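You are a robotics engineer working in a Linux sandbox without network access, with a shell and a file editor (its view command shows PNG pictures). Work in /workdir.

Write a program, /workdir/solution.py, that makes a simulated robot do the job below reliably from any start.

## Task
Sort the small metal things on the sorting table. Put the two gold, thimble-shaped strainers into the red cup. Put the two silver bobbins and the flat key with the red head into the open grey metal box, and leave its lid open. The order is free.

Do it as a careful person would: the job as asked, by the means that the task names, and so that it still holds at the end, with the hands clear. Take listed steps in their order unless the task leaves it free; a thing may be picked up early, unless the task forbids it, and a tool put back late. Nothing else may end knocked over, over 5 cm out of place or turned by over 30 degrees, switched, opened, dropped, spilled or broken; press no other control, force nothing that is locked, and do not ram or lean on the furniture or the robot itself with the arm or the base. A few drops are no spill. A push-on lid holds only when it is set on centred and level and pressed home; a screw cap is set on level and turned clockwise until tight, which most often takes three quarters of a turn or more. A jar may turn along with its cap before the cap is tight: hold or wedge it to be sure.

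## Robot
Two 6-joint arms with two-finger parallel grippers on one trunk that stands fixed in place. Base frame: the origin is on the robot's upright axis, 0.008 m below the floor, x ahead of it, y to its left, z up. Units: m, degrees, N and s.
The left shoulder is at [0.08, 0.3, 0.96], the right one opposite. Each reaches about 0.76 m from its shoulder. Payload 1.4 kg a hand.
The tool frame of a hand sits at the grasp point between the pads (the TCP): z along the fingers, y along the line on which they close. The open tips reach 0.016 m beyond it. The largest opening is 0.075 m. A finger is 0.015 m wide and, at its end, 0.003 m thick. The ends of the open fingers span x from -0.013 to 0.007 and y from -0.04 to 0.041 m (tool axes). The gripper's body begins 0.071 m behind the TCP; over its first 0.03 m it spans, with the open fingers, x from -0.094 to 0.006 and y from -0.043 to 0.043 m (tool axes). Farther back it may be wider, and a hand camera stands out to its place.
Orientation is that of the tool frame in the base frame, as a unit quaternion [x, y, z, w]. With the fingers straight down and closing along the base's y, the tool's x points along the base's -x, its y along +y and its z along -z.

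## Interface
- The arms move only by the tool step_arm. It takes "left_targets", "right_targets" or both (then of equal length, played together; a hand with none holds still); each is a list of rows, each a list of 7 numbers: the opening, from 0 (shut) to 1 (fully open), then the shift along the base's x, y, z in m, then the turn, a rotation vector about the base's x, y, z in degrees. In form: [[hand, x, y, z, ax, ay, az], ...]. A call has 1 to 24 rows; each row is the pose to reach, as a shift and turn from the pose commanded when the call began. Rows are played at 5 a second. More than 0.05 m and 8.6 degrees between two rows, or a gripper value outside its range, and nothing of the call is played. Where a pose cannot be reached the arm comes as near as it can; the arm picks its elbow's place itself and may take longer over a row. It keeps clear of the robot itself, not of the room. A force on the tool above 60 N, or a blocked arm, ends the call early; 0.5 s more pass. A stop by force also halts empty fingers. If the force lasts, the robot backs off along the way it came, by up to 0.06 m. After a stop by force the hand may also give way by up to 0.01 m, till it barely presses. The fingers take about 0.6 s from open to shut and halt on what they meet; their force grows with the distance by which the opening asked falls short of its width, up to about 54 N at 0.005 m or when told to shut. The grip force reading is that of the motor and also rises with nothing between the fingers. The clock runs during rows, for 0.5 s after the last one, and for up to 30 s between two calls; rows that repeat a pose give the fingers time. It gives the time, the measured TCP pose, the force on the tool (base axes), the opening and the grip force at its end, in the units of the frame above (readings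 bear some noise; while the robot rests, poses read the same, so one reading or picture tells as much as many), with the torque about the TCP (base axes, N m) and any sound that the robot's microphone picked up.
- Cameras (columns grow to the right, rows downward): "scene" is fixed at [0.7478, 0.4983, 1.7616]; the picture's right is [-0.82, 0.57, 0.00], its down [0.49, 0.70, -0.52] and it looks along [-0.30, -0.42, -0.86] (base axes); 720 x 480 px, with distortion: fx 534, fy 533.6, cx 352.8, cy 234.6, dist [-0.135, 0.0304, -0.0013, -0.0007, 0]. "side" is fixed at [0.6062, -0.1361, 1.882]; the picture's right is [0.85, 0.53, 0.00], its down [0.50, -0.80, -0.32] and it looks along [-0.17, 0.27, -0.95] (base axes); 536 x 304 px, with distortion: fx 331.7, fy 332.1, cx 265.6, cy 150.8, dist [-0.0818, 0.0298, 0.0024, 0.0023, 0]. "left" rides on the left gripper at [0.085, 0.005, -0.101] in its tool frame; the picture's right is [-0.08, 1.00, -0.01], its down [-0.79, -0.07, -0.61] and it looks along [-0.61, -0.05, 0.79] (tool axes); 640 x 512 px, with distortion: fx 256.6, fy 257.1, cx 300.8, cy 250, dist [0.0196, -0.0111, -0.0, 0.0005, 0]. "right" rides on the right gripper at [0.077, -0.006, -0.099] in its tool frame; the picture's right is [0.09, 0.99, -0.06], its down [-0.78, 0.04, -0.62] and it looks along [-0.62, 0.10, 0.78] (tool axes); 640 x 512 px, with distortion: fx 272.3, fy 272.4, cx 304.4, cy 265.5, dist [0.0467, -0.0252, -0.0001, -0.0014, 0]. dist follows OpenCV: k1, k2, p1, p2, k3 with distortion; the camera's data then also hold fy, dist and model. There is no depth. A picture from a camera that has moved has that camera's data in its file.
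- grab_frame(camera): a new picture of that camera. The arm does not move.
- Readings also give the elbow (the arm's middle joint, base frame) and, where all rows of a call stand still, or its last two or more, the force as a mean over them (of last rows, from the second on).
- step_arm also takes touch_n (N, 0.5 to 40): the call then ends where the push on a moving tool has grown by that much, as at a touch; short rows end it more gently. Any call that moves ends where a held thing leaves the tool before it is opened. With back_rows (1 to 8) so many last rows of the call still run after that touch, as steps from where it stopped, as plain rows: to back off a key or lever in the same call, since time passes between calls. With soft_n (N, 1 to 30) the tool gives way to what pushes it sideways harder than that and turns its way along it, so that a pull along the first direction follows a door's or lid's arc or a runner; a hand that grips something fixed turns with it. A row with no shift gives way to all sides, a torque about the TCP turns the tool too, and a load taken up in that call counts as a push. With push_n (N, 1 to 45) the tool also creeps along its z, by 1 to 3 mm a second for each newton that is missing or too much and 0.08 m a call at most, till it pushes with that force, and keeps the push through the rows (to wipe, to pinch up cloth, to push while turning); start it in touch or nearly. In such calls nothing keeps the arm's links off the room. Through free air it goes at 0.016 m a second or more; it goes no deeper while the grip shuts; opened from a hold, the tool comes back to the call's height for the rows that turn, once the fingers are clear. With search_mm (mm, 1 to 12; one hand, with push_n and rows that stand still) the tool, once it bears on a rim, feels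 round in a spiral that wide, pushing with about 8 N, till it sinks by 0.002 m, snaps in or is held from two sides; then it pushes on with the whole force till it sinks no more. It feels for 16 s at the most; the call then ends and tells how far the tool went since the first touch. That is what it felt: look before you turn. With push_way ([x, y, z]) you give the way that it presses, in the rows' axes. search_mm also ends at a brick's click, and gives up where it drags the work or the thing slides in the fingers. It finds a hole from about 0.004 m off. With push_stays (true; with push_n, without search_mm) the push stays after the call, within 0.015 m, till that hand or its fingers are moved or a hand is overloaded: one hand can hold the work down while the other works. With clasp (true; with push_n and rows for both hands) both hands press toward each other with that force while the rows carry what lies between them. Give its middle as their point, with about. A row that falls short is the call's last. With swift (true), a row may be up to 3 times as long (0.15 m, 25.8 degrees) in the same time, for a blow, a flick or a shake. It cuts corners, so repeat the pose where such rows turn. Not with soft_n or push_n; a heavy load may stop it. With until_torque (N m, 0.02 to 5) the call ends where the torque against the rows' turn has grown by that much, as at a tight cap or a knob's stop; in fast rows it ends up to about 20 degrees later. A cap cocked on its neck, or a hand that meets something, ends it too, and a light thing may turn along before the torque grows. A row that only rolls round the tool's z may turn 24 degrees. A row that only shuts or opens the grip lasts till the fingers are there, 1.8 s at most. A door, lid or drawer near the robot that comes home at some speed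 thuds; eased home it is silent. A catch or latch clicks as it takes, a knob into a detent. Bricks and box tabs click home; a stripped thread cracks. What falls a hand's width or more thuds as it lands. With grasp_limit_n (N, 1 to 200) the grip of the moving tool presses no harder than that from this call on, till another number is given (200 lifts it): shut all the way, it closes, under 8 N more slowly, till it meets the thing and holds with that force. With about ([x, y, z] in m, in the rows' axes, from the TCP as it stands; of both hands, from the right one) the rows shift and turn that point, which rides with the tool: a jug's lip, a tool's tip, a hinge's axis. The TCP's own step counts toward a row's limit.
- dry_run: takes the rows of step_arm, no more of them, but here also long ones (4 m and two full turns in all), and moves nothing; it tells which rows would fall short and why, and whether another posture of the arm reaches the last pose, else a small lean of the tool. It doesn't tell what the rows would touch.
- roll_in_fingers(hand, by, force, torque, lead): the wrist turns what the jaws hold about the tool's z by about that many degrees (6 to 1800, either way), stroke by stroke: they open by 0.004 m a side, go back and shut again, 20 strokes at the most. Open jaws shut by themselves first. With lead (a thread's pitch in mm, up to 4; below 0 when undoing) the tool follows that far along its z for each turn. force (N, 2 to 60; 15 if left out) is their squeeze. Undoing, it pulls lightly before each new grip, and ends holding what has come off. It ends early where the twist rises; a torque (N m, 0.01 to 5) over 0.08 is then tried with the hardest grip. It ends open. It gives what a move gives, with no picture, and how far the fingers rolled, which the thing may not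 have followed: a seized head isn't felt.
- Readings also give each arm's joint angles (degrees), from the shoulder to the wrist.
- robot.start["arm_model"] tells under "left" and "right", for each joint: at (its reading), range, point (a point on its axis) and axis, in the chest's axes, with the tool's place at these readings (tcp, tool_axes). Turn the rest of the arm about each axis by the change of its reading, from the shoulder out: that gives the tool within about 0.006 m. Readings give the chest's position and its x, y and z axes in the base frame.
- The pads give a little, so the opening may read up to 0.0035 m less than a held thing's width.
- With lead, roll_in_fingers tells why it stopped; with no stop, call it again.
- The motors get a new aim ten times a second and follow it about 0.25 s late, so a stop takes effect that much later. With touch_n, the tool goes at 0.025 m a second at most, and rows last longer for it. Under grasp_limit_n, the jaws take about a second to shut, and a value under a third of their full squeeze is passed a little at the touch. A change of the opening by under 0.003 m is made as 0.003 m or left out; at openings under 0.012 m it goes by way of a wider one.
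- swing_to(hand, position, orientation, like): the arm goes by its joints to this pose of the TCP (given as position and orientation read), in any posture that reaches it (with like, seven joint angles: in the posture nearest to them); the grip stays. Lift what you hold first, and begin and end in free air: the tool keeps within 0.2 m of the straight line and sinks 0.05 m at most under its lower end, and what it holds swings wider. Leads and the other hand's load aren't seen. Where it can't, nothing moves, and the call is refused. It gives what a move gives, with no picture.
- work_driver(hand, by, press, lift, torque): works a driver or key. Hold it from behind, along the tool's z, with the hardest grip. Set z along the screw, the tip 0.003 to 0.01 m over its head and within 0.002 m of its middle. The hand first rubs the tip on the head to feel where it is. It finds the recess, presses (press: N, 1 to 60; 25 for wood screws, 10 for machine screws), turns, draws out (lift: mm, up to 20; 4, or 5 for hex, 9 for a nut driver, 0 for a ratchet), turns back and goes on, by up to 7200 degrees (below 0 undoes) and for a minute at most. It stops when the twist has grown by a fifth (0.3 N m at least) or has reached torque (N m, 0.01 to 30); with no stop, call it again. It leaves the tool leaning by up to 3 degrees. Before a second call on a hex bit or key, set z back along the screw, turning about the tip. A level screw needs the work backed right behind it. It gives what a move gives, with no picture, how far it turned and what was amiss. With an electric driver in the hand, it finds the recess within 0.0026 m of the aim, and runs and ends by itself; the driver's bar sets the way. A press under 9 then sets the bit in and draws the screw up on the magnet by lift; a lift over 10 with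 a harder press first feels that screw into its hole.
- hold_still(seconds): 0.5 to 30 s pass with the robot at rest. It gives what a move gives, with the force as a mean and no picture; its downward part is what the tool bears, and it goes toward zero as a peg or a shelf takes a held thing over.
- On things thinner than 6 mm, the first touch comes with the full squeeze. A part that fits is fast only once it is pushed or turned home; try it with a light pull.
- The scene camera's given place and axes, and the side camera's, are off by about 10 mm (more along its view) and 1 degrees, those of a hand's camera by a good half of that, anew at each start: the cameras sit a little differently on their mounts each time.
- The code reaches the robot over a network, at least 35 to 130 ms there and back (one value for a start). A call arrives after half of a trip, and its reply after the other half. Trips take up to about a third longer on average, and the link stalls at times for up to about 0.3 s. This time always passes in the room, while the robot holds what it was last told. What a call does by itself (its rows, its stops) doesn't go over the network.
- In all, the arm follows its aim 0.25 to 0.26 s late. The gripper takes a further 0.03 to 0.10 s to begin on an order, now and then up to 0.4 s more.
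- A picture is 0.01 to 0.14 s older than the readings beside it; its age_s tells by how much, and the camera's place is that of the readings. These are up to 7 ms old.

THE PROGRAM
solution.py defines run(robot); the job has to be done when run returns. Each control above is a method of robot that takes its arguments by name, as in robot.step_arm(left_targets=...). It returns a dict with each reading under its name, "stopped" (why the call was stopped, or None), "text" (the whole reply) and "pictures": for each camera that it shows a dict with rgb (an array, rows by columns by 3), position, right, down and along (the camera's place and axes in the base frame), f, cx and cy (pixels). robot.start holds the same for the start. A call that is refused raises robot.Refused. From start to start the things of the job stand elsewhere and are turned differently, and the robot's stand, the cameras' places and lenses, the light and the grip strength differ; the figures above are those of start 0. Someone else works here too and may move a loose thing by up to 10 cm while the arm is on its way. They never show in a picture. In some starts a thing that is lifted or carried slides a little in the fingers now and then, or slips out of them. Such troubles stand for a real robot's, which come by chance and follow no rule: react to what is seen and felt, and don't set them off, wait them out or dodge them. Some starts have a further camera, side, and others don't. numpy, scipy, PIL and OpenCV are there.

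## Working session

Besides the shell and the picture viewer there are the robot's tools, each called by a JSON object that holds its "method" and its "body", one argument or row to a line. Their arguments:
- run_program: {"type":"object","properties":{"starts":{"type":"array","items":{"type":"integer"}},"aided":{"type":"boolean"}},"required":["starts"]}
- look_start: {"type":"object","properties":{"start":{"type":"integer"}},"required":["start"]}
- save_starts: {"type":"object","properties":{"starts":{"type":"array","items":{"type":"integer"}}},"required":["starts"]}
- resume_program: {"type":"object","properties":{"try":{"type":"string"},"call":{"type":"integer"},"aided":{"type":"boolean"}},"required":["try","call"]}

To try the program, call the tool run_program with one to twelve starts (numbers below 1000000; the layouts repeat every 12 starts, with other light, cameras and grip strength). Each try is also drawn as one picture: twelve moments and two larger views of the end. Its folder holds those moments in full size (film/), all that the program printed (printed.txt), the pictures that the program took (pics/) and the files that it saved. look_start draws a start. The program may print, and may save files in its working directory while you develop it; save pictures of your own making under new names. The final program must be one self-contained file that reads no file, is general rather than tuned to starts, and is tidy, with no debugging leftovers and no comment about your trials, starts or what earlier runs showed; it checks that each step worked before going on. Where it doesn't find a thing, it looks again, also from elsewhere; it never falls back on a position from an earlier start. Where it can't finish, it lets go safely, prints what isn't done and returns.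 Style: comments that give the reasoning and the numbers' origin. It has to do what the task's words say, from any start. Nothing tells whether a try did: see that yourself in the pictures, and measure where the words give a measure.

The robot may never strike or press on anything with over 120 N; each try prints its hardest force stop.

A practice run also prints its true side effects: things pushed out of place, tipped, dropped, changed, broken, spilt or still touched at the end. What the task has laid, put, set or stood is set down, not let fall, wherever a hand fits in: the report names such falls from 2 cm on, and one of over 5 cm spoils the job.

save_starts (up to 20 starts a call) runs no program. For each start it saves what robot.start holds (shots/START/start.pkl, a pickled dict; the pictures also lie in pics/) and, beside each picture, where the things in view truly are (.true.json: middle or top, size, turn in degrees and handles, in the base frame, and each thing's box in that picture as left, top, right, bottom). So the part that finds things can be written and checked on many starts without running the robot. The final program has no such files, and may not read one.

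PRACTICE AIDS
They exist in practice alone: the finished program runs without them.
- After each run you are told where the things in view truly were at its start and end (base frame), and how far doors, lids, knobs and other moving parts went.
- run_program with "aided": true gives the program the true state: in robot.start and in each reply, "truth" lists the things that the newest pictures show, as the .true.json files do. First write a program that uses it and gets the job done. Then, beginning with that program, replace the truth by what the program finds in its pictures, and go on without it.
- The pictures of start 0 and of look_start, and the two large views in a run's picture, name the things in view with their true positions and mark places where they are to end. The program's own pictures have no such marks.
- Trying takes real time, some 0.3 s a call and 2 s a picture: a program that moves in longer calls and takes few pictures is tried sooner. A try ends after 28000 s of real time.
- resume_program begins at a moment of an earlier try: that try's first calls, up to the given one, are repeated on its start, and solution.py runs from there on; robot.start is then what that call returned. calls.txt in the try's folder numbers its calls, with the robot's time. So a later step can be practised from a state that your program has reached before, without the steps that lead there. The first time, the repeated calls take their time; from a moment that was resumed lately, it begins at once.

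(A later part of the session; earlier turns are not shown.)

{"method": "run_program", "body": {
  "starts": [0],
  "aided": true
}}

```text
start 0: the program ran to its end; ended at 56 s after 51 calls; force stops 0; side effects: none; picture: runs/002_start0/film.png
truly, at the start (base frame, m): inlet strainer middle [0.537, -0.001, 0.892], turned -53.0 degrees; coin cup middle [0.675, 0.017, 0.893], turned 60.0 degrees; inlet strainer middle [0.489, -0.16, 0.888], turned -150.0 degrees; bobbin middle [0.511, 0.119, 0.878], turned -85.0 degrees; cash box middle [0.561, 0.344, 0.894], turned -88.0 degrees; bobbin middle [0.449, 0.374, 0.874], turned 17.0 degrees; coin drawer key middle [0.423, 0.219, 0.871], turned -168.0 degrees; amenity tray middle [0.522, 0.06, 0.875], turned -81.0 degrees; cash box lid middle [0.69, 0.349, 1.001], turned to 105.0 degrees (shut 0.0, open 105.0); table napkin middle [0.465, 0.712, 0.886], its own corners [[0.482, 0.802, 0.868], [0.547, 0.669, 0.905], [0.467, 0.58, 0.87], [0.42, 0.737, 0.868]], 35% lying open; ticket printer print key middle [0.746, 0.341, 0.916], slid to -0.0 (shut 0.0, open 0.003)
truly, at the end (base frame, m): inlet strainer middle [0.537, -0.001, 0.892], turned -53.0 degrees; coin cup middle [0.675, 0.017, 0.893], turned 60.0 degrees; inlet strainer middle [0.489, -0.16, 0.888], turned -150.0 degrees; bobbin middle [0.511, 0.119, 0.878], turned -85.0 degrees; cash box middle [0.561, 0.344, 0.894], turned -88.0 degrees; bobbin middle [0.449, 0.374, 0.874], turned 17.0 degrees; coin drawer key middle [0.423, 0.219, 0.871], turned -168.0 degrees
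truly, parts that move: cash box lid turns from 0 (shut) to 105 (open) degrees: 105 at the start, 105 to 105 on the way, 105 at the end; ticket printer print key slides from 0 (shut) to 3 (open) mm: -0 at the start, -0 to -0 on the way, -0 at the end; laundry scale tare button slides from 0 (shut) to 2 (open) mm: -0 at the start, -0 to -0 on the way, -0 at the end
'taken', 'truth', 'pictures'])
left [0.42 0.3  1.05] err [-115.5    0.5  -16.3] [-0.3 -0.3  0. ] [-1.1, 1.2, -0.8] 0.038 None 6.3 [] 1.5
left [0.42 0.3  1.05] err [-115.5    0.6  -16.3] [-0.3 -0.3  0. ] [-1.7, 0.8, -1.7] 0.0 None 7.9 [] 1.7
left [0.45 0.25 1.1 ] err [-116.1   -0.5  -19.8] [-0.6  0.9 -0.2] [-1.5, 1.4, -2.2] 0.0748 None 9.7 [] 2.0
left [0.45 0.15 1.1 ] err [-115.8    0.4  -16.4] [-0.5 -0.5 -0.2] [-2.8, 2.4, -2.5] 0.0748 None 11.7 [] 2.2
left [0.5  0.1  1.05] err [-115.2    0.   -14.9] [-0.7  0.1  0.2] [-1.1, 0.8, 0.4] 0.0748 None 13.5 [] 2.0
left [0.5  0.1  1.12] err [-115.6    1.   -15.7] [-0.3 -0.3 -0.4] [-3.2, 3.4, -4.6] 0.0748 None 15.2 [] 1.9
left [0.42 0.12 1.  ] err [-112.6    0.2  -17.1] [ 0.5 -0.1  0.4] [3.2, -1.4, 1.0] 0.0748 None 17.6 [] 2.7
left [0.42 0.15 1.05] err [-114.    -1.2  -21.4] [-0.2 -0.3  3.3] [-2.0, 2.3, -2.9] 0.0748 None 19.6 [] 2.1
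left [0.42 0.15 1.05] err [-113.3   -5.7  -22.2] [-0.1 -0.5  1.7] [2.5, -1.9, 2.0] 0.0748 None 23.8 [] 4.6
left [0.45 0.2  0.97] err [-115.    -2.5  -22.3] [-0.4  0.3  2.7] [2.4, -2.3, 1.3] 0.0748 None 26.6 [] 3.6
left [0.33 0.36 1.05] err [-113.8   -2.7  -21.6] [ 0.  -0.7  2.7] [-1.5, -1.5, -2.1] 0.0748 None 29.4 [] 3.5
right [ 0.42 -0.3   1.05] err [-24.    2.4 -38. ] [ 0.3 -0.6  0.2] [-2.8, -0.6, -0.1] 0.075 None 30.4 [] 1.1
right [ 0.42 -0.3   1.05] err [-24.    2.5 -38.1] [ 0.2 -0.6  0.3] [-4.4, -0.2, -2.3] 0.038 None 32.0 [] 1.8
right [ 0.42 -0.3   1.05] err [-24.    1.9 -38.6] [ 0.3 -0.5  0.1] [-3.4, 0.3, -1.6] 0.0 None 33.8 [] 2.1
right [ 0.45 -0.25  1.1 ] err [-23.3   0.1 -46.7] [0.5 1.  0.5] [-0.6, -0.6, -1.6] 0.0748 None 35.6 [] 2.0
right [ 0.45 -0.15  1.1 ] err [-22.5  -0.1 -38.3] [ 0.6 -0.8 -0.2] [-5.2, -2.9, -3.7] 0.0748 None 37.6 [] 1.9
right [ 0.5  -0.1   1.05] err [-22.4   0.4 -36.2] [ 0.8 -0.3 -0.5] [-4.8, -2.1, -2.8] 0.0748 None 39.4 [] 1.8
right [ 0.5  -0.1   1.12] err [-20.5  -0.5 -52.8] [ 0.7 -1.   4.6] [-6.8, -4.1, -4.1] 0.0748 None 40.8 [] 1.6
right [ 0.42 -0.12  1.  ] err [-20.8  -2.2 -59.8] [1.3 0.7 3.6] [4.9, 2.7, 2.3] 0.0748 None 43.1 [] 2.5
right [ 0.42 -0.15  1.05] err [-24.2  -1.  -58.9] [1.2 1.8 3.1] [-3.2, -2.2, -3.2] 0.0748 None 45.6 [] 2.4
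right [ 0.42 -0.15  1.05] err [-22.8   1.8 -59.1] [ 0.9 -0.5  4.6] [2.3, 0.9, 0.4] 0.0748 None 49.8 [] 5.3
right [ 0.45 -0.2   0.97] err [-23.1   0.6 -59.2] [0.2 0.2 4.1] [-2.1, 0.2, -1.6] 0.0748 None 52.5 [] 2.6
right [ 0.33 -0.36  1.05] err [-21.9   1.9 -60. ] [2.6 0.  3.4] [-0.8, 0.6, -2.2] 0.0748 None 55.3 [] 3.3
```

```bash
cd /workdir; ls runs/002_start0 runs/002_start0/pics | head -20; head -c 3500 runs/002_start0/printed.txt; head -c 900 runs/002_start0/calls.txt
```

```text
runs/002_start0:
calls.txt
film
film.png
log.pkl
pics
printed.txt
solution.py

runs/002_start0/pics:
000_left.json
000_left.png
000_right.json
000_right.png
000_scene.json
000_scene.png
000_side.json
000_side.png
004_left.json
004_left.png
left [0.305 0.3   1.035] err [-2.2  0.  -1.8] [-0.3 -0.2  0. ] [-2.9, 1.1, -2.4] 0.075 None 2.0 [] 2.3
time_s: 2.0
left_position: [0.3032, 0.3005, 1.0331]
left_orientation: [0.0, 1.0, -0.003, 0.002]
left_ft_force: [-2.9, 1.1, -2.4]
left_mean force: [-3.4, 0.75, -1.84]
left_torque: [-0.01, -0.06, -0.02]
left_finger_gap: 0.075
left_grasp_force: 0.0
left_joint angles: [-0.2, 4.1, 0.0, 88.2, 87.5, 89.7, -0.2]
left_elbow: [0.099, 0.3, 1.223]
right_position: [0.398, -0.298, 0.8845]
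right_orientation: [-0.004, 1.0, 0.004, 0.003]
right_ft_force: [-0.5, -0.7, -0.1]
right_mean force: [-0.15, 0.18, -0.48]
right_torque: [0.0, -0.03, 0.01]
right_finger_gap: 0.075
right_grasp_force: 0.1
right_joint angles: [0.1, 26.7, 0.0, 93.4, 59.7, 89.5, -0.3]
right_elbow: [0.1991, -0.2999, 1.1961]
left joints allow a turn about the tool's z of: [90.0, -100.0]
chest position: [-0.0001, 0.0, 0.9599]
chest axes: [[1.0, 0.0, 0.0], [0.0, 1.0, 0.0], [0.0, 0.0, 1.0]] dict_keys(['stopped', 'text', 'time_s', 'left_position', 'left_orientation', 'left_ft_force', 'left_mean force', 'left_torque', 'left_finger_gap', 'left_grasp_force', 'left_joint angles', 'left_elbow', 'right_position', 'right_orientation', 'right_ft_force', 'right_mean force', 'right_torque', 'right_finger_gap', 'right_grasp_force', 'right_joint angles', 'right_elbow', "left joints allow a turn about the tool's z of", 'chest position', 'chest axes', 'truth', 'pictures'])
right [ 0.398 -0.298  1.034] err [ -2.2   0.8 -22.6] [ 0.3 -0.5  0.2] [-5.0, -0.3, -1.4] 0.075 None 3.9 [] 2.3
time_s: 3.9
left_position: [0.3032, 0.3005, 1.0331]
left_orientation: [0.0, 1.0, -0.003, 0.002]
left_ft_force: [-3.9, 1.0, -2.0]
left_torque: [-0.01, -0.05, -0.05]
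left_finger_gap: 0.075
left_grasp_force: 0.1
left_joint angles: [-0.2, 4.1, 0.0, 88.2, 87.5, 89.7, -0.2]
left_elbow: [0.099, 0.3, 1.223]
right_position: [0.3958, -0.2974, 1.0119]
right_orientation: [-0.002, 1.0, 0.003, 0.004]
right_ft_force: [-5.0, -0.3, -1.4]
right_torque: [0.04, -0.05, 0.02]
right_finger_gap: 0.075
right_grasp_force: 0.0
right_joint angles: [0.2, 24.9, 0.0, 66.7, 87.9, 89.6, 0.0]
right_elbow: [0.1912, -0.299, 1.199]
right hand out of reach, approached as far as the arm can: row 6 (row 6: joint 4 at its end (1 is at the shoulder); short by 0.026 m and 0.0 degrees)
right joints allow a turn about the tool's z of: [120.0, -120.0]
chest position: [-0.0001, 0.0, 0.9599]
chest axes: [[1.0, 0.0, 0.0], [0.0, 1.0, 0.0], [0.0, 0.0, 1.0]] dict_keys(['stopped', 'text', 'time_s', 'left_position', 'left_orientation', 'left_ft_force', 'left_torque', 'left_finger_gap', 'left_grasp_force', 'left_joint angles', 'left_elbow', 'right_position', 'right_orientation', 'right_ft_force', 'right_torque', 'right_finger_gap', 'right_grasp_force', 'right_joint angles', 'right_elbow', 'right hand out of reach, approached as far as the arm can', "right joints allow a turn about the tool's z of", 'chest position', 'chest axes', 'truth', 'pictures'])
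left [0.42 0.3  1.05] err [-115.5    0.5  -16.2] [-0.3 -0.3  0. ] [-0.7, 1.5, 0.0] 0.075 None 4.7 [] 1.0
time_s: 4.7
left_position: [0.3045, 0.3005, 1.0338]
left_orientation: [0.0, 1.0, -0.003, 0.003]
left_ft_force: [-0.7, 1.5, 0.0]
left_torque: [-0.05, 0.01, -0.07]
left_finger_gap: 0.075
left_grasp_force: 0.1
left_joint angles: [-0.2, 4.4, 0.0, 87.7, 87.7, 89.7, -0.2]
left_elbow: [0.1001, 0.3001, 1.223]
left hand out of reach, approached as far as the arm can: row 1 (row 1: joint 4 at its end (1 is at the shoulder); short by 0.029 m and1 2.0 s step_arm
2 3.9 s step_arm
3 4.7 s step_arm
4 4.9 s grab_frame
5 6.3 s step_arm
6 6.5 s grab_frame
7 7.9 s step_arm
8 8.0 s grab_frame
9 9.7 s step_arm
10 9.8 s grab_frame
11 11.7 s step_arm
12 11.8 s grab_frame
13 13.5 s step_arm
14 13.6 s grab_frame
15 15.2 s step_arm
16 15.4 s grab_frame
17 17.6 s step_arm
18 17.8 s grab_frame
19 19.6 s step_arm
20 19.7 s grab_frame
21 23.8 s step_arm
22 23.9 s grab_frame
23 26.6 s step_arm
24 26.7 s grab_frame
25 29.4 s step_arm
26 29.6 s grab_frame
27 30.4 s step_arm
28 30.5 s grab_frame
29 32.0 s step_arm
30 32.2 s grab_frame
31 33.8 s step_arm
32 34.0 s grab_frame
33 35.6 s step_arm
34 35.7 s grab_frame
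35 37.6 s step_arm
36 37.7 s grab_frame
37 39.4 s step_arm
38 39.5 s grab_frame
39 40.8 s step_arm
40 40.9 s grab_frame
41 43.1 s step_arm
42 43.3 s grab_frame
43 45.6 s step_arm
44 45.7 s grab_frame
45 49.8 s step_arm
46 49.9 s grab_frame
4
```

```bash
cd /workdir; cat > w/mont.py <<'EOF'
import sys,cv2,numpy as np
def mont(ims,out,cols=3,w=480,labels=None):
    t=[]
    for i,im in enumerate(ims):
        lab=labels[i] if labels else str(i)
        if isinstance(im,str): lab=im.split('/')[-1][:-4] if not labels else lab; im=cv2.imread(im)
        if not t: h=int(im.shape[0]*w/im.shape[1])
        im=cv2.resize(im,(w,h),interpolation=cv2.INTER_AREA if im.shape[1]>w else cv2.INTER_CUBIC)
        cv2.putText(im,lab,(3,14),0,0.45,(0,0,0),3);cv2.putText(im,lab,(3,14),0,0.45,(0,255,255),1)
        t.append(im)
    while len(t)%cols: t.append(np.zeros_like(t[0]))
    cv2.imwrite(out,np.vstack([np.hstack(t[i:i+cols]) for i in range(0,len(t),cols)]))
if __name__=='__main__':
    mont(sys.argv[4:],sys.argv[1],int(sys.argv[2]),int(sys.argv[3]))
EOF
cd runs/002_start0/pics; python3 /workdir/w/mont.py /workdir/w/m.png 3 520 008_left.png 014_left.png 016_left.png 024_left.png 030_right.png 038_right.png 042_right.png 044_right.png 048_right.png
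```

```text
[ WARN:0@0.008] global loadsave.cpp:275 findDecoder imread_('008_left.png'): can't open/read file: check file path/integrity
Traceback (most recent call last):
  File "/workdir/w/mont.py", line 14, in <module>
    mont(sys.argv[4:],sys.argv[1],int(sys.argv[2]),int(sys.argv[3]))
    ~~~~^^^^^^^^^^^^^^^^^^^^^^^^^^^^^^^^^^^^^^^^^^^^^^^^^^^^^^^^^^^^
  File "/workdir/w/mont.py", line 7, in mont
    if not t: h=int(im.shape[0]*w/im.shape[1])
                    ^^^^^^^^
AttributeError: 'NoneType' object has no attribute 'shape'
```

View /workdir/w/m.png

```text
The path /workdir/w/m.png does not exist. Please provide a valid path.
```

```bash
cd /workdir; ls runs/002_start0/pics/*.png | xargs -n1 basename | tr '\n' ' '; cd w; python3 -c "
import pickle
from mont import mont
L=pickle.load(open('../runs/002_start0/log.pkl','rb'))
idx=[3,6,7,11,14,18,20,21,23]
mont([L[i][3]['pictures'][L[i][0]]['rgb'][:,:,::-1] for i in idx],'m.png',3,520,[str(i) for i in idx])
print(L[18][3]['truth'])
"
```

```text
000_left.png 000_right.png 000_scene.png 000_side.png 004_left.png 007_left.png 009_left.png 011_left.png 014_left.png 016_left.png 018_left.png 021_left.png 023_left.png 026_left.png 028_left.png 031_left.png 033_right.png 035_right.png 037_right.png 040_right.png 042_right.png 044_right.png 047_right.png 049_right.png 051_right.png 054_right.png 056_right.png 059_right.png 060_scene.png [{'name': 'inlet strainer', 'centre': [0.537, -0.001, 0.892], 'size': [0.032, 0.032, 0.04], 'yaw': -53.0, 'tilt': 0, 'foot_top_z': [0.872, 0.912]}, {'name': 'coin cup', 'centre': [0.675, 0.017, 0.893], 'size': [0.09, 0.088, 0.05], 'yaw': 60.0, 'tilt': 0, 'foot_top_z': [0.868, 0.918]}, {'name': 'inlet strainer', 'centre': [0.489, -0.16, 0.888], 'size': [0.032, 0.032, 0.04], 'yaw': -150.0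, 'tilt': 0, 'foot_top_z': [0.868, 0.908]}, {'name': 'bobbin', 'centre': [0.511, 0.119, 0.878], 'size': [0.025, 0.025, 0.013], 'yaw': -85.0, 'tilt': 0, 'foot_top_z': [0.872, 0.885]}, {'name': 'cash box', 'centre': [0.561, 0.344, 0.894], 'size': [0.249, 0.167, 0.053], 'yaw': -88.0, 'tilt': 0, 'foot_top_z': [0.868, 0.921]}, {'name': 'bobbin', 'centre': [0.449, 0.374, 0.874], 'size': [0.025, 0.025, 0.013], 'yaw': 17.0, 'tilt': 0, 'foot_top_z': [0.868, 0.881]}, {'name': 'coin drawer key', 'centre': [0.423, 0.219, 0.871], 'size': [0.056, 0.026, 0.006], 'yaw': -168.0, 'tilt': 0, 'foot_top_z': [0.868, 0.874]}, {'name': 'amenity tray', 'centre': [0.522, 0.06, 0.875], 'size': [0.2, 0.13, 0.014], 'yaw': -81.0, 'tilt': 0, 'foot_top_z': [0.868, 0.882]}, {'name': 'laundry scale tare button', 'centre': [0.806, -0.062, 0.932], 'handles': [[0.805, -0.062, 0.933]], 'moves': 'slides', 'axis': [0.51, 0.08, -0.86], 'now': -0.0, 'shut_open': [0.0, 0.002]}]
```

View /workdir/w/m.png

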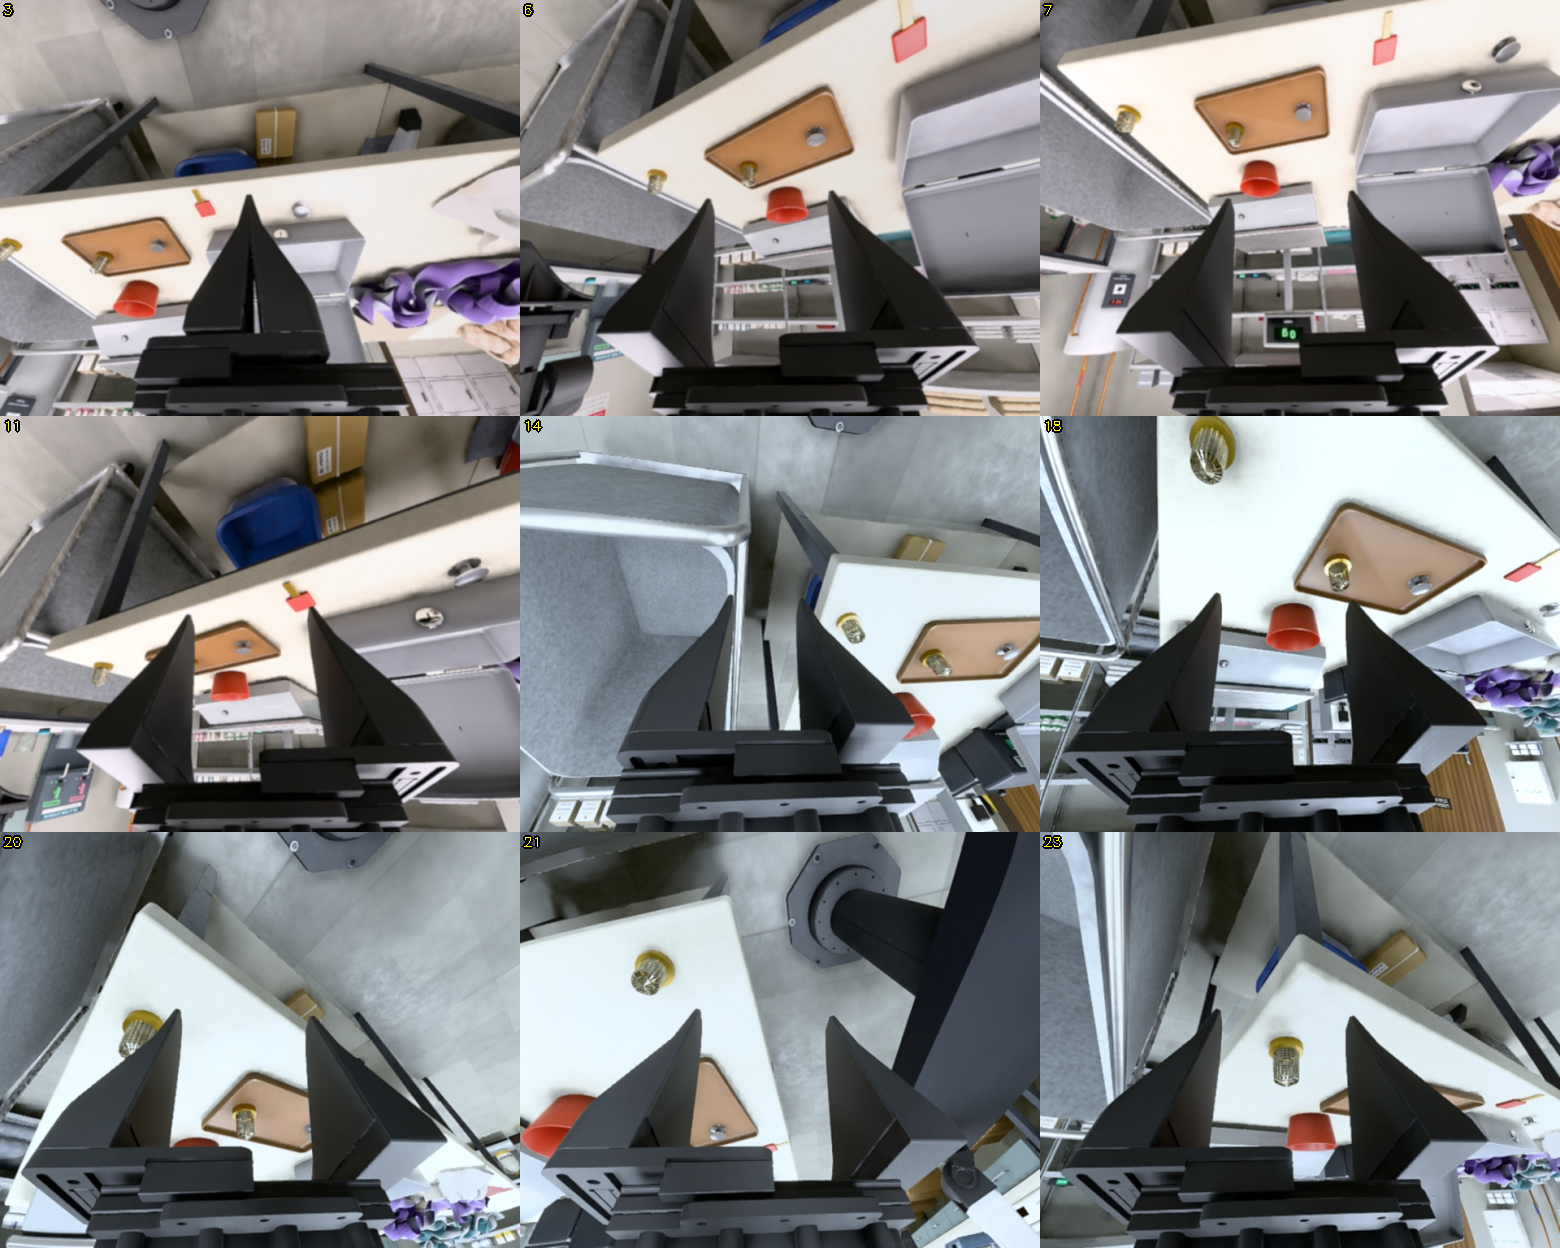

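```bash
cd /workdir/w; cat > geo.py <<'EOF'
import numpy as np, cv2
from scipy.spatial.transform import Rotation as Rot
def camR(p):
    M=np.stack([p['right'],p['down'],p['along']],1)
    u,s,v=np.linalg.svd(M); return u@v
def proj(p,P,R=None,t=None):
    R=camR(p) if R is None else R; t=p['position'] if t is None else t
    q=(np.atleast_2d(P)-t)@R
    x,y=q[:,0]/q[:,2],q[:,1]/q[:,2]; k1,k2,p1,p2,k3=p['dist']; r2=x*x+y*y
    f=1+k1*r2+k2*r2*r2
    return np.stack([p['cx']+p['f']*(x*f+2*p1*x*y+p2*(r2+2*x*x)),p['cy']+p['fy']*(y*f+p1*(r2+2*y*y)+2*p2*x*y)],1)
def ring(c,r,z,n=40):
    a=np.linspace(0,2*np.pi,n+1); return np.stack([c[0]+r*np.cos(a),c[1]+r*np.sin(a),z+0*a],1)
def rect(c,s,yaw,z):
    a=np.radians(yaw); u=np.array([np.cos(a),np.sin(a),0]); v=np.array([-u[1],u[0],0]); c=np.array([c[0],c[1],z])
    K=[c+i*u*s[0]/2+j*v*s[1]/2 for i,j in((1,1),(1,-1),(-1,-1),(-1,1),(1,1))]
    return np.concatenate([np.linspace(K[i],K[i+1],10) for i in range(4)])
def wires(t):
    n=t['name']
    if 'size' not in t: return []
    z0,z1=t['foot_top_z']; c=t['centre']
    if n=='inlet strainer': return [ring(c,.016,z0),ring(c,.010,z1)]
    if n=='bobbin': return [ring(c,.0125,z0),ring(c,.0125,z1)]
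    if n=='coin cup': return [ring(c,.044,z1)]
    if n in('cash box','amenity tray','coin drawer key'): return [rect(c,t['size'],t['yaw'],z1)]
    return []
def draw(p,things,R=None,t=None,s=1):
    im=cv2.resize(p['rgb'][:,:,::-1],None,fx=s,fy=s,interpolation=cv2.INTER_CUBIC)
    RR=camR(p) if R is None else R; tt=p['position'] if t is None else t
    for th in things:
        for w in wires(th):
            q=(w-tt)@RR
            if (q[:,2]<0.02).any() or (np.hypot(q[:,0],q[:,1])/q[:,2]>2).any(): continue
            cv2.polylines(im,[np.round(((proj(p,w,R,t)+.5)*s-.5)*16).astype(np.int32)],False,(0,200,0),1,cv2.LINE_AA,4)
    return im
EOF
python3 -c "
import pickle
from mont import mont
from geo import *
L=pickle.load(open('../runs/002_start0/log.pkl','rb'))
T=L[0][2]['truth']
idx=[3,7,11,18,21,23]
ims=[]
for i in idx:
    h=L[i][0]; f=L[i][3]; p=f['pictures'][h]
    im=draw(p,T)
    R=Rot.from_quat(f[h+'_orientation']).as_matrix(); t=np.array(f[h+'_position']); g=f[h+'_finger_gap']
    for q in proj(p,np.array([[x,s*g/2,z] for x in(-.013,0,.007) for s in(-1,1) for z in(0.016,)])@R.T+t): cv2.circle(im,(int(q[0]),int(q[1])),2,(0,0,255),-1)
    print(h,np.round(R.T@(p['position']-t),4), np.round(Rot.from_matrix(R.T@camR(p)).as_rotvec(degrees=True),2), f[h+'_joint angles'])
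    ims.append(im)
mont(ims,'m.png',3,640,[str(i) for i in idx])
"
```

```text
Traceback (most recent call last):
  File "<string>", line 12, in <module>
    R=Rot.from_quat(f[h+'_orientation']).as_matrix(); t=np.array(f[h+'_position']); g=f[h+'_finger_gap']
                    ~^^^^^^^^^^^^^^^^^^
KeyError: 'left_orientation'
```

View /workdir/w/m.png

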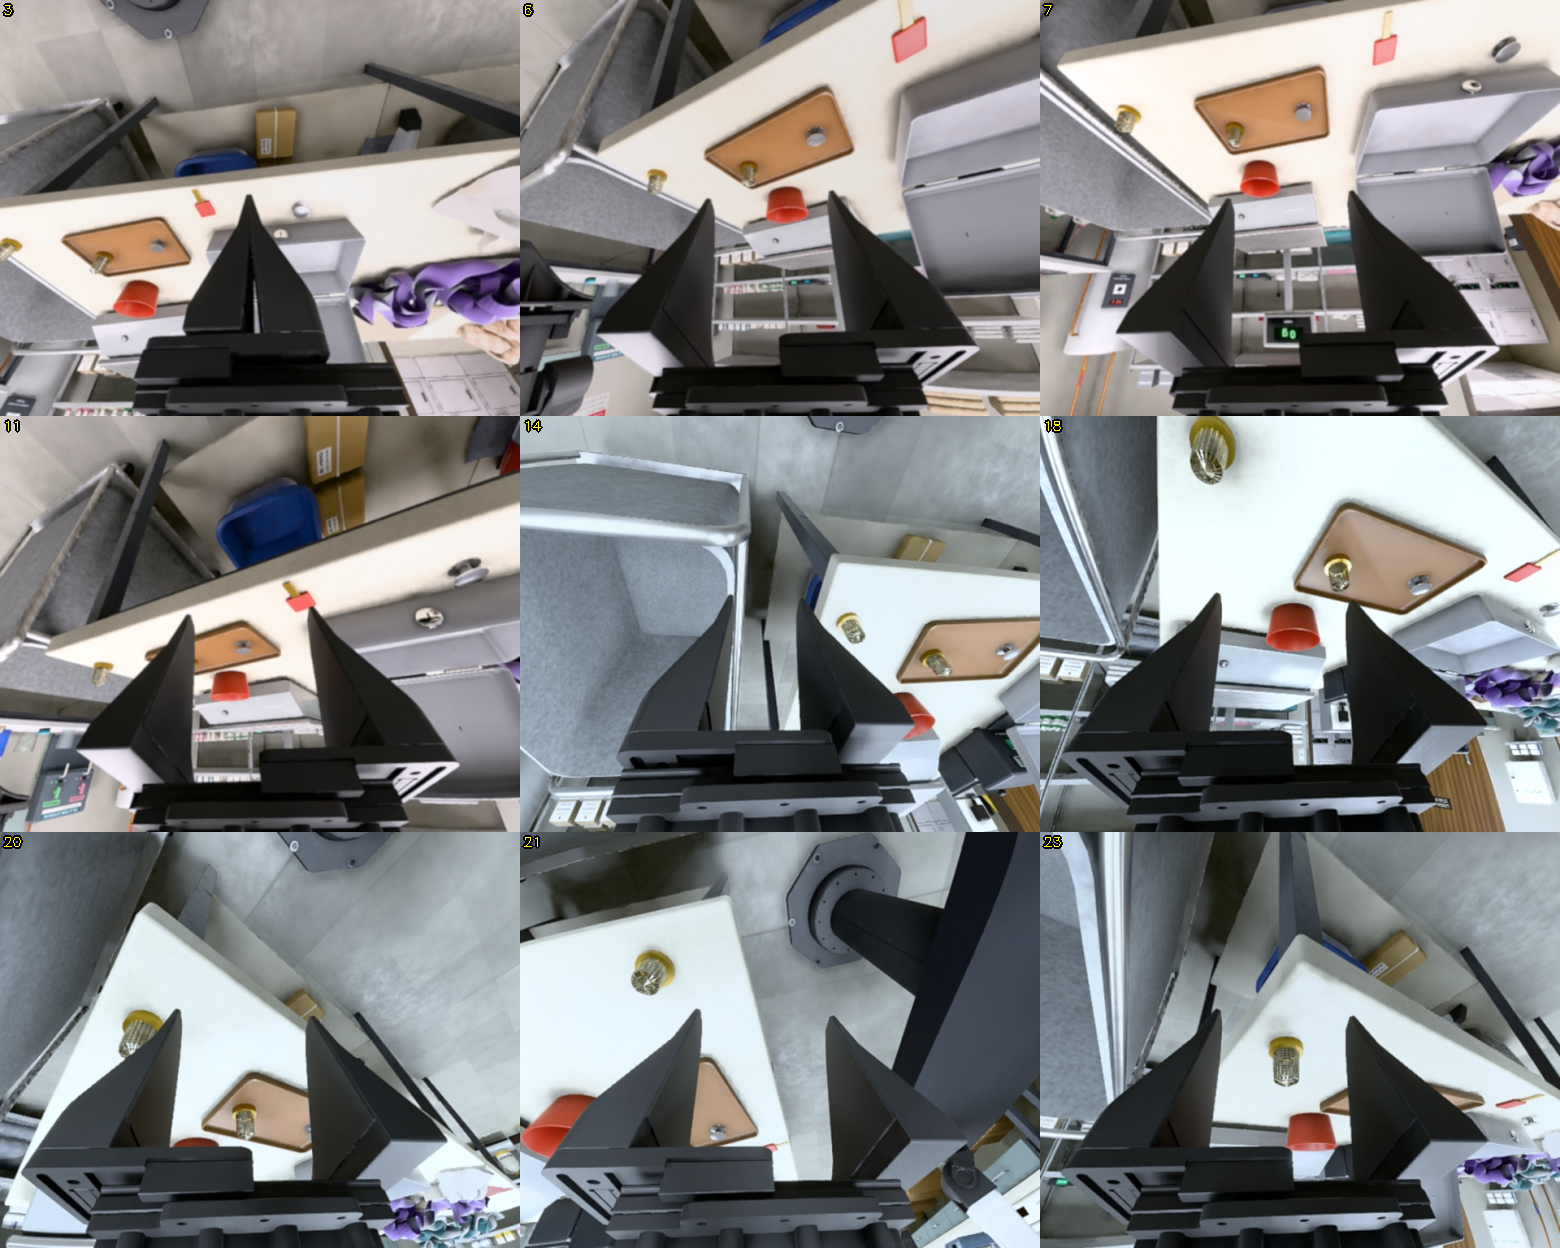

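```bash
cd /workdir/w; rm m.png; python3 -c "
import pickle
from mont import mont
from geo import *
L=pickle.load(open('../runs/002_start0/log.pkl','rb'))
T=L[0][2]['truth']
print(L[3][3].keys(), L[3][3]['text'])
idx=[3,7,11,18,21,23]
ims=[]
for i in idx:
    h=L[i][0]; f=L[i][2]; p=L[i][3]['pictures'][h]
    im=draw(p,T)
    R=Rot.from_quat(f[h+'_orientation']).as_matrix(); t=np.array(f[h+'_position']); g=f[h+'_finger_gap']
    for q in proj(p,np.array([[x,s*g/2,z] for x in(-.013,0,.007) for s in(-1,1) for z in(0.016,)])@R.T+t): cv2.circle(im,(int(q[0]),int(q[1])),2,(0,0,255),-1)
    print(h,np.round(R.T@(p['position']-t),4), np.round(Rot.from_matrix(R.T@camR(p)).as_rotvec(degrees=True),2), f[h+'_joint angles'])
    ims.append(im[:400])
mont(ims,'m.png',2,640,[str(i) for i in idx])
"
```

```text
dict_keys(['stopped', 'text', 'taken', 'truth', 'pictures']) taken
left [ 0.086   0.005  -0.1008] [-28.74 -30.59  91.01] [-0.2, 4.4, 0.0, 87.7, 87.6, 89.7, -0.2]
left [ 0.0862  0.0056 -0.1005] [-28.8  -30.76  90.95] [34.0, 20.6, 0.0, 50.7, 87.0, 103.5, 31.1]
left [ 0.0865  0.0055 -0.1008] [-28.86 -30.75  90.97] [20.3, -3.7, 0.0, 115.4, 48.4, 90.6, 3.0]
right [ 0.0775 -0.0065 -0.0987] [-33.62 -26.01  82.3 ] [25.8, 30.9, 0.0, 58.4, 65.3, 92.1, 5.9]
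right [ 0.0775 -0.006  -0.0989] [-33.66 -26.02  82.32] [27.9, 30.5, 0.0, 63.1, 87.5, 88.1, -45.1]
right [ 0.0778 -0.0063 -0.0986] [-33.72 -26.06  82.27] [14.8, 16.8, 0.0, 101.0, 42.7, 86.6, -8.6]
```

View /workdir/w/m.png

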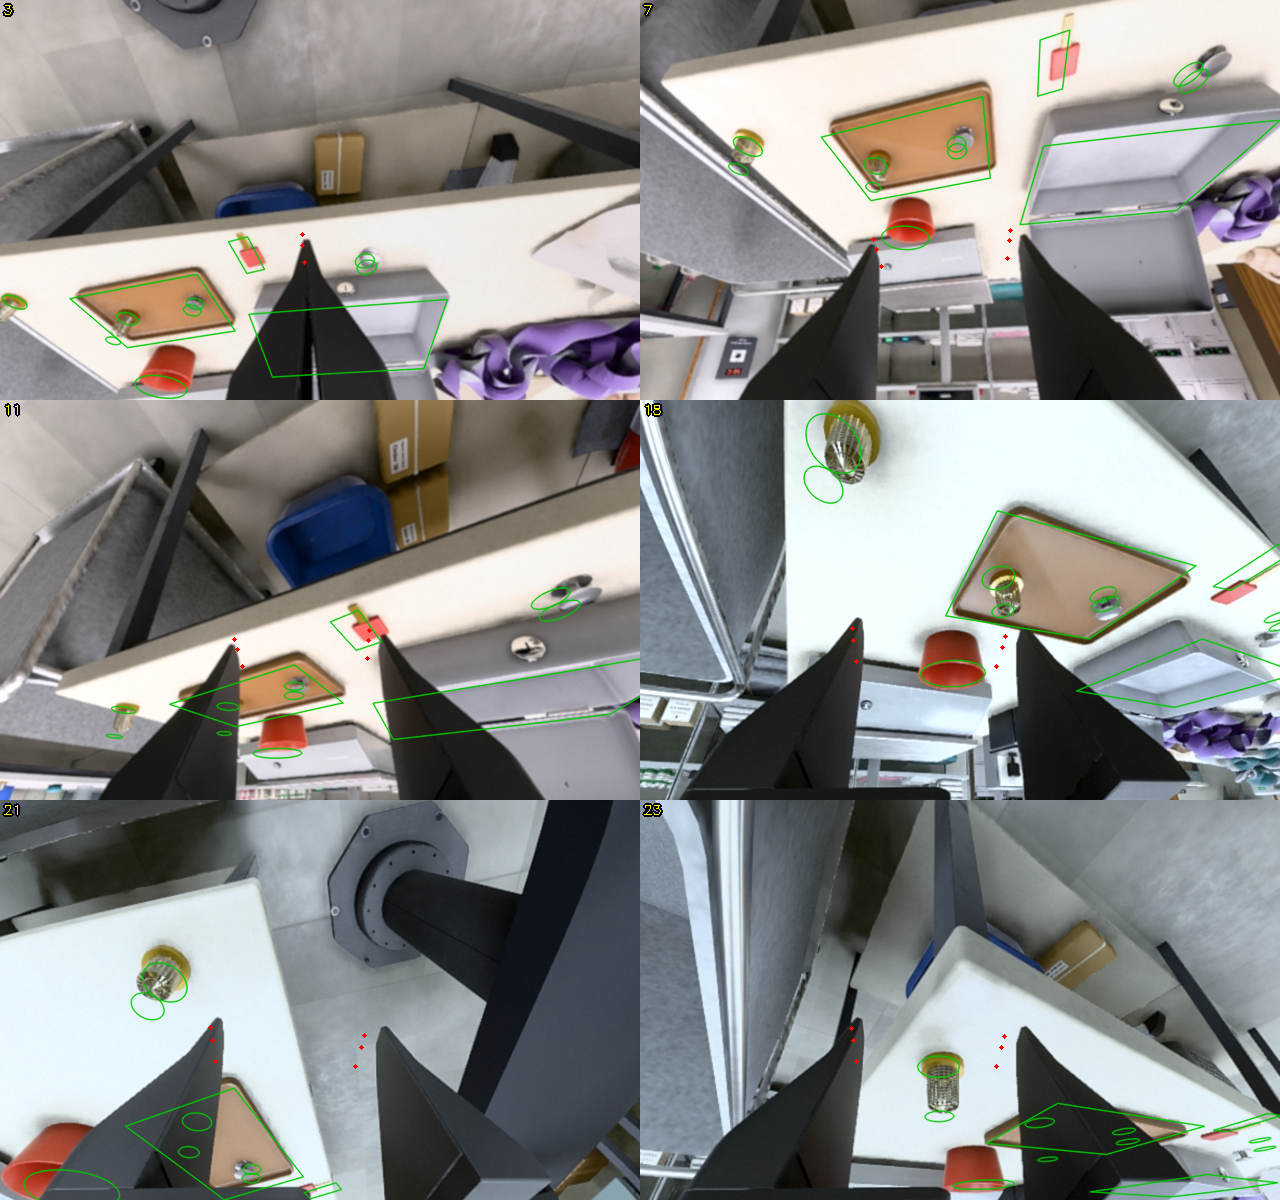

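```bash
cd /workdir/w; cat > kin.py <<'EOF'
import numpy as np
from scipy.spatial.transform import Rotation as Rot
SIDE = {'left': 1.0, 'right': -1.0}
DOWN = np.diag([-1.0, 1.0, -1.0])
UPPER, FORE, FORE_BEND, WRIST = 0.264, 0.2523, np.radians(13.76), 0.074
TOOL = np.array([0.044, 0.0, 0.1663])
LIMITS = np.radians([[-140, 140], [-88, 118], [14, 175], [-88, 88], [-88, 88], [-118, 118]])
def turn(axis, a):
    a = np.asarray(a, float); c, s = np.cos(a), np.sin(a)
    M = np.zeros(a.shape + (3, 3)); i, j = (axis + 1) % 3, (axis + 2) % 3
    M[..., axis, axis] = 1; M[..., i, i] = c; M[..., j, j] = c; M[..., j, i] = s; M[..., i, j] = -s
    return M
def ori(head, tilt, lean=0.0):
    return turn(2, np.radians(head)) @ turn(0, np.radians(lean)) @ turn(1, -np.radians(tilt)) @ DOWN
def joints_of(hand, reading):
    a = np.radians(reading); s = -SIDE[hand]
    return np.array([s * a[0], a[1], a[3], a[4], s * (np.pi / 2 - a[5]), s * a[6]])
def chain(hand, q):
    q = np.asarray(q, float)
    R1 = turn(2, q[..., 0])
    def link(a, l): return (R1 @ turn(1, a))[..., 2] * l
    sh = np.array([0.06, 0.3 * SIDE[hand], 0.96]) + 0.02 * R1[..., 0]
    el = sh + link(q[..., 1], UPPER)
    wr = el + link(q[..., 1] + q[..., 2] - FORE_BEND, FORE)
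    pitch = q[..., 1] + q[..., 2] + q[..., 3]
    w = wr + link(pitch, WRIST)
    R = R1 @ turn(1, pitch) @ turn(0, -q[..., 4]) @ turn(2, q[..., 5])
    return sh, el, wr, w, w + R @ TOOL, R
def fk(hand, q): return chain(hand, q)[4:]
def ik(hand, p, R):
    w = p - R @ TOOL - np.array([0.06, 0.3 * SIDE[hand], 0.96])
    q1 = np.arctan2(w[..., 1], w[..., 0])
    M = turn(2, -q1) @ R
    q5 = np.arcsin(np.clip(M[..., 1, 2], -1, 1))
    pitch = np.arctan2(M[..., 0, 2], M[..., 2, 2]) % (2 * np.pi)
    q6 = np.arctan2(M[..., 1, 0], M[..., 1, 1])
    r = np.hypot(w[..., 0], w[..., 1]) - 0.02 - WRIST * np.sin(pitch)
    z = w[..., 2] - WRIST * np.cos(pitch)
    c = (r * r + z * z - UPPER ** 2 - FORE ** 2) / (2 * UPPER * FORE)
    bend = np.arccos(np.clip(c, -1, 1))
    q2 = np.arctan2(r, z) - np.arctan2(FORE * np.sin(bend), UPPER + FORE * np.cos(bend))
    q3 = bend + FORE_BEND
    q = np.stack([q1, q2, q3, pitch - q2 - q3, q5, q6], -1)
    margin = np.minimum(q - LIMITS[:, 0], LIMITS[:, 1] - q).min(-1)
    return q, np.degrees(np.where(c < 1, margin, 1 - c))
EOF
python3 -c "
import pickle
from kin import *
np.set_printoptions(suppress=True,precision=1,linewidth=150)
L=pickle.load(open('../runs/002_start0/log.pkl','rb'))
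for h,_,f,*_ in L[1:25:2]:
    q=joints_of(h,f[h+'_joint angles']); p,R=fk(h,q); Rr=Rot.from_quat(f[h+'_orientation']).as_matrix()
    print(h,(p-f[h+'_position'])*1000,Rot.from_matrix(R@Rr.T).as_rotvec(degrees=True), np.degrees(ik(h,np.array(f[h+'_position']),Rr)[0]-q))
for z in (.87,.9,.95,1.0,1.05,1.1,1.15,1.2):
    s=''
    for x in (.3,.35,.4,.45,.5,.55,.6,.65,.7,.75,.78,.8):
        ok=[t for t in range(-40,100) if ik('left',np.array([x,.3,z]),ori(0,t))[1]>3]
        s+=f'{x}:{ok[0]}..{ok[-1]} ' if ok else ''
    print(z,s)
"
```

```text
left [-0.3 -0.4 -0. ] [ 0.   0.1 -0. ] [ 0.1 -0.1  0.  -0.1 -0.   0.1]
left [ 0.1 -0.5 -0. ] [ 0.  0. -0.] [ 0.1 -0.1  0.1 -0.  -0.   0.1]
left [-0.1 -0.2 -0.3] [0.1 0.  0. ] [ 0.1 -0.  -0.  -0.  -0.1  0.1]
left [-0.1  0.4  0.4] [-0.  -0.1  0. ] [-0.   0.2 -0.2  0.1 -0.  -0. ]
left [ 0.2  0.1 -0. ] [0. 0. 0.] [-0.  -0.1  0.1 -0.   0.  -0. ]
left [-0.1  0.2 -0. ] [ 0. -0. -0.] [-0.   0.1 -0.1  0.  -0.  -0. ]
right [ 0.3 -0.4 -0.1] [-0. -0. -0.] [ 0. -0.  0.  0.  0.  0.]
right [-0.   0.2 -0. ] [-0.   0.1 -0. ] [-0.1 -0.1  0.1 -0.1  0.  -0.1]
right [-0.2  0.1  0.4] [ 0.1 -0.   0. ] [-0.   0.1  0.  -0.  -0.   0. ]
right [-0.1  0.2 -0.3] [-0.1  0.1 -0. ] [-0.  -0.2  0.3 -0.2  0.1 -0.1]
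right [ 0.2 -0.1  0.3] [-0.  -0.  -0.1] [ 0.  -0.1  0.2 -0.1  0.  -0.1]
right [-0.1 -0.3 -0.4] [ 0.   0.1 -0. ] [ 0.1 -0.1 -0.  -0.  -0.1  0. ]
0.87 0.3:-37..54 0.35:-28..62 0.4:-20..75 0.45:-12..80 0.5:-4..83 0.55:6..87 0.6:17..91 0.65:29..97 0.7:40..99 0.75:53..99 0.78:61..99 0.8:68..99 
0.9 0.3:-30..61 0.35:-23..67 0.4:-16..78 0.45:-9..84 0.5:-1..87 0.55:8..90 0.6:20..94 0.65:31..99 0.7:42..99 0.75:54..99 0.78:63..99 0.8:69..99 
0.95 0.3:-18..74 0.35:-13..77 0.4:-8..85 0.45:-2..92 0.5:5..93 0.55:14..96 0.6:24..99 0.65:35..99 0.7:46..99 0.75:58..99 0.78:66..99 0.8:72..99 
1.0 0.3:-5..86 0.35:-3..87 0.4:1..95 0.45:6..99 0.5:12..99 0.55:20..99 0.6:30..99 0.65:40..99 0.7:51..99 0.75:62..99 0.78:70..99 0.8:77..99 
1.05 0.3:8..97 0.35:9..99 0.4:11..99 0.45:15..99 0.5:20..99 0.55:27..99 0.6:37..99 0.65:46..99 0.7:57..99 0.75:68..99 0.78:76..99 0.8:82..99 
1.1 0.3:20..99 0.35:20..99 0.4:21..99 0.45:24..99 0.5:29..99 0.55:36..99 0.6:44..99 0.65:53..99 0.7:63..99 0.75:74..99 0.78:82..99 0.8:89..99 
1.15 0.3:32..99 0.35:30..99 0.4:31..99 0.45:33..99 0.5:38..99 0.55:45..99 0.6:53..99 0.65:61..99 0.7:70..99 0.75:82..99 0.78:90..99 0.8:99..99 
1.2 0.3:42..99 0.35:40..99 0.4:41..99 0.45:43..99 0.5:47..99 0.55:54..99 0.6:61..99 0.65:69..99 0.7:78..99 0.75:90..99 
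```

```bash
cd /workdir/w; cat > mv.py <<'EOF'
import pickle
LOG=[]
class Mover:
    def __init__(s,robot):
        s.robot=robot; s.r=robot.start; s.g={'left':1.0,'right':1.0}
        LOG.append(('start',dict(s.r)))
    def pose(s,h): return np.array(s.r[h+'_position']),Rot.from_quat(s.r[h+'_orientation']).as_matrix()
    def go(s,h,p,R,g=None,step=0.035,hold=1,**kw):
        p0,R0=s.pose(h)
        if g is not None: s.g[h]=g
        d=np.array(p)-p0; rv=Rot.from_matrix(R@R0.T).as_rotvec(degrees=True)
        n=int(max(1,np.ceil(np.linalg.norm(d)/step),np.ceil(np.linalg.norm(rv)/8)))
        rows=[[float(x) for x in [s.g[h],*(d*k/n),*(rv*k/n)]] for k in list(range(1,n+1))+[n]*hold]
        s.r=s.robot.step_arm(**{h+'_targets':rows[:24]},**kw)
        if n>24: return s.go(h,p,R,g,step,hold,**kw)
        p1,R1=s.pose(h)
        print(h,np.round(p,3),'err',np.round((p1-p)*1000,1),np.round(Rot.from_matrix(R1@R.T).as_rotvec(degrees=True),1),s.r[h+'_ft_force'],s.r[h+'_finger_gap'],s.r['stopped'],[(k,v) for k,v in s.r.items() if k not in LOG[0][1] and 'mean' not in k and 'allow' not in k])
    def pic(s,h):
        f=s.robot.grab_frame(camera=h)
        LOG.append((h,dict(s.r,pictures={}),dict(f['pictures'][h]),f.get('truth')))
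EOF
cat kin.py mv.py - > ../solution.py <<'EOF'
def run(robot):
    m=Mover(robot); rng=np.random.default_rng(1)
    for h in SIDE:
        m.go(h,m.pose(h)[0]+[-0.02,0,0.09],ori(0,0))
        m.go(h,[0.3,0.42*SIDE[h],1.05],ori(20*SIDE[h],20))
    for h,s in SIDE.items():
        P=[]
        while len(P)<30:
            p=np.array([rng.uniform(.4,.72),s*rng.uniform(-.02,.33),rng.uniform(.95,1.15)])
            if p[0]>0.54 and p[1]>-0.02: continue
            R=ori(np.degrees(np.arctan2(p[1]-.3*s,p[0]-.06))+rng.uniform(-70,70),rng.uniform(-5,55),rng.uniform(-15,15))
            q,mg=ik(h,p,R)
            if mg<6 or (p+R@[.085,0,-.1])[2]<0.98: continue
            P.append((p,R,q))
        q0=joints_of(h,m.r[h+'_joint angles'])
        while P:
            k=int(np.argmin([np.abs(x[2]-q0).sum() for x in P])); p,R,q0=P.pop(k)
            m.go(h,p,R,g=float(rng.choice([0,.3,.6,1]))); m.go(h,p,R,hold=2); m.pic(h)
        m.go(h,[0.45,0.3*s,1.1],ori(0,35))
        m.go(h,[0.3,0.42*s,1.05],ori(20*s,20))
    m.pic('scene')
    pickle.dump(LOG,open('log.pkl','wb'))
EOF
```

```text
(no output)
```

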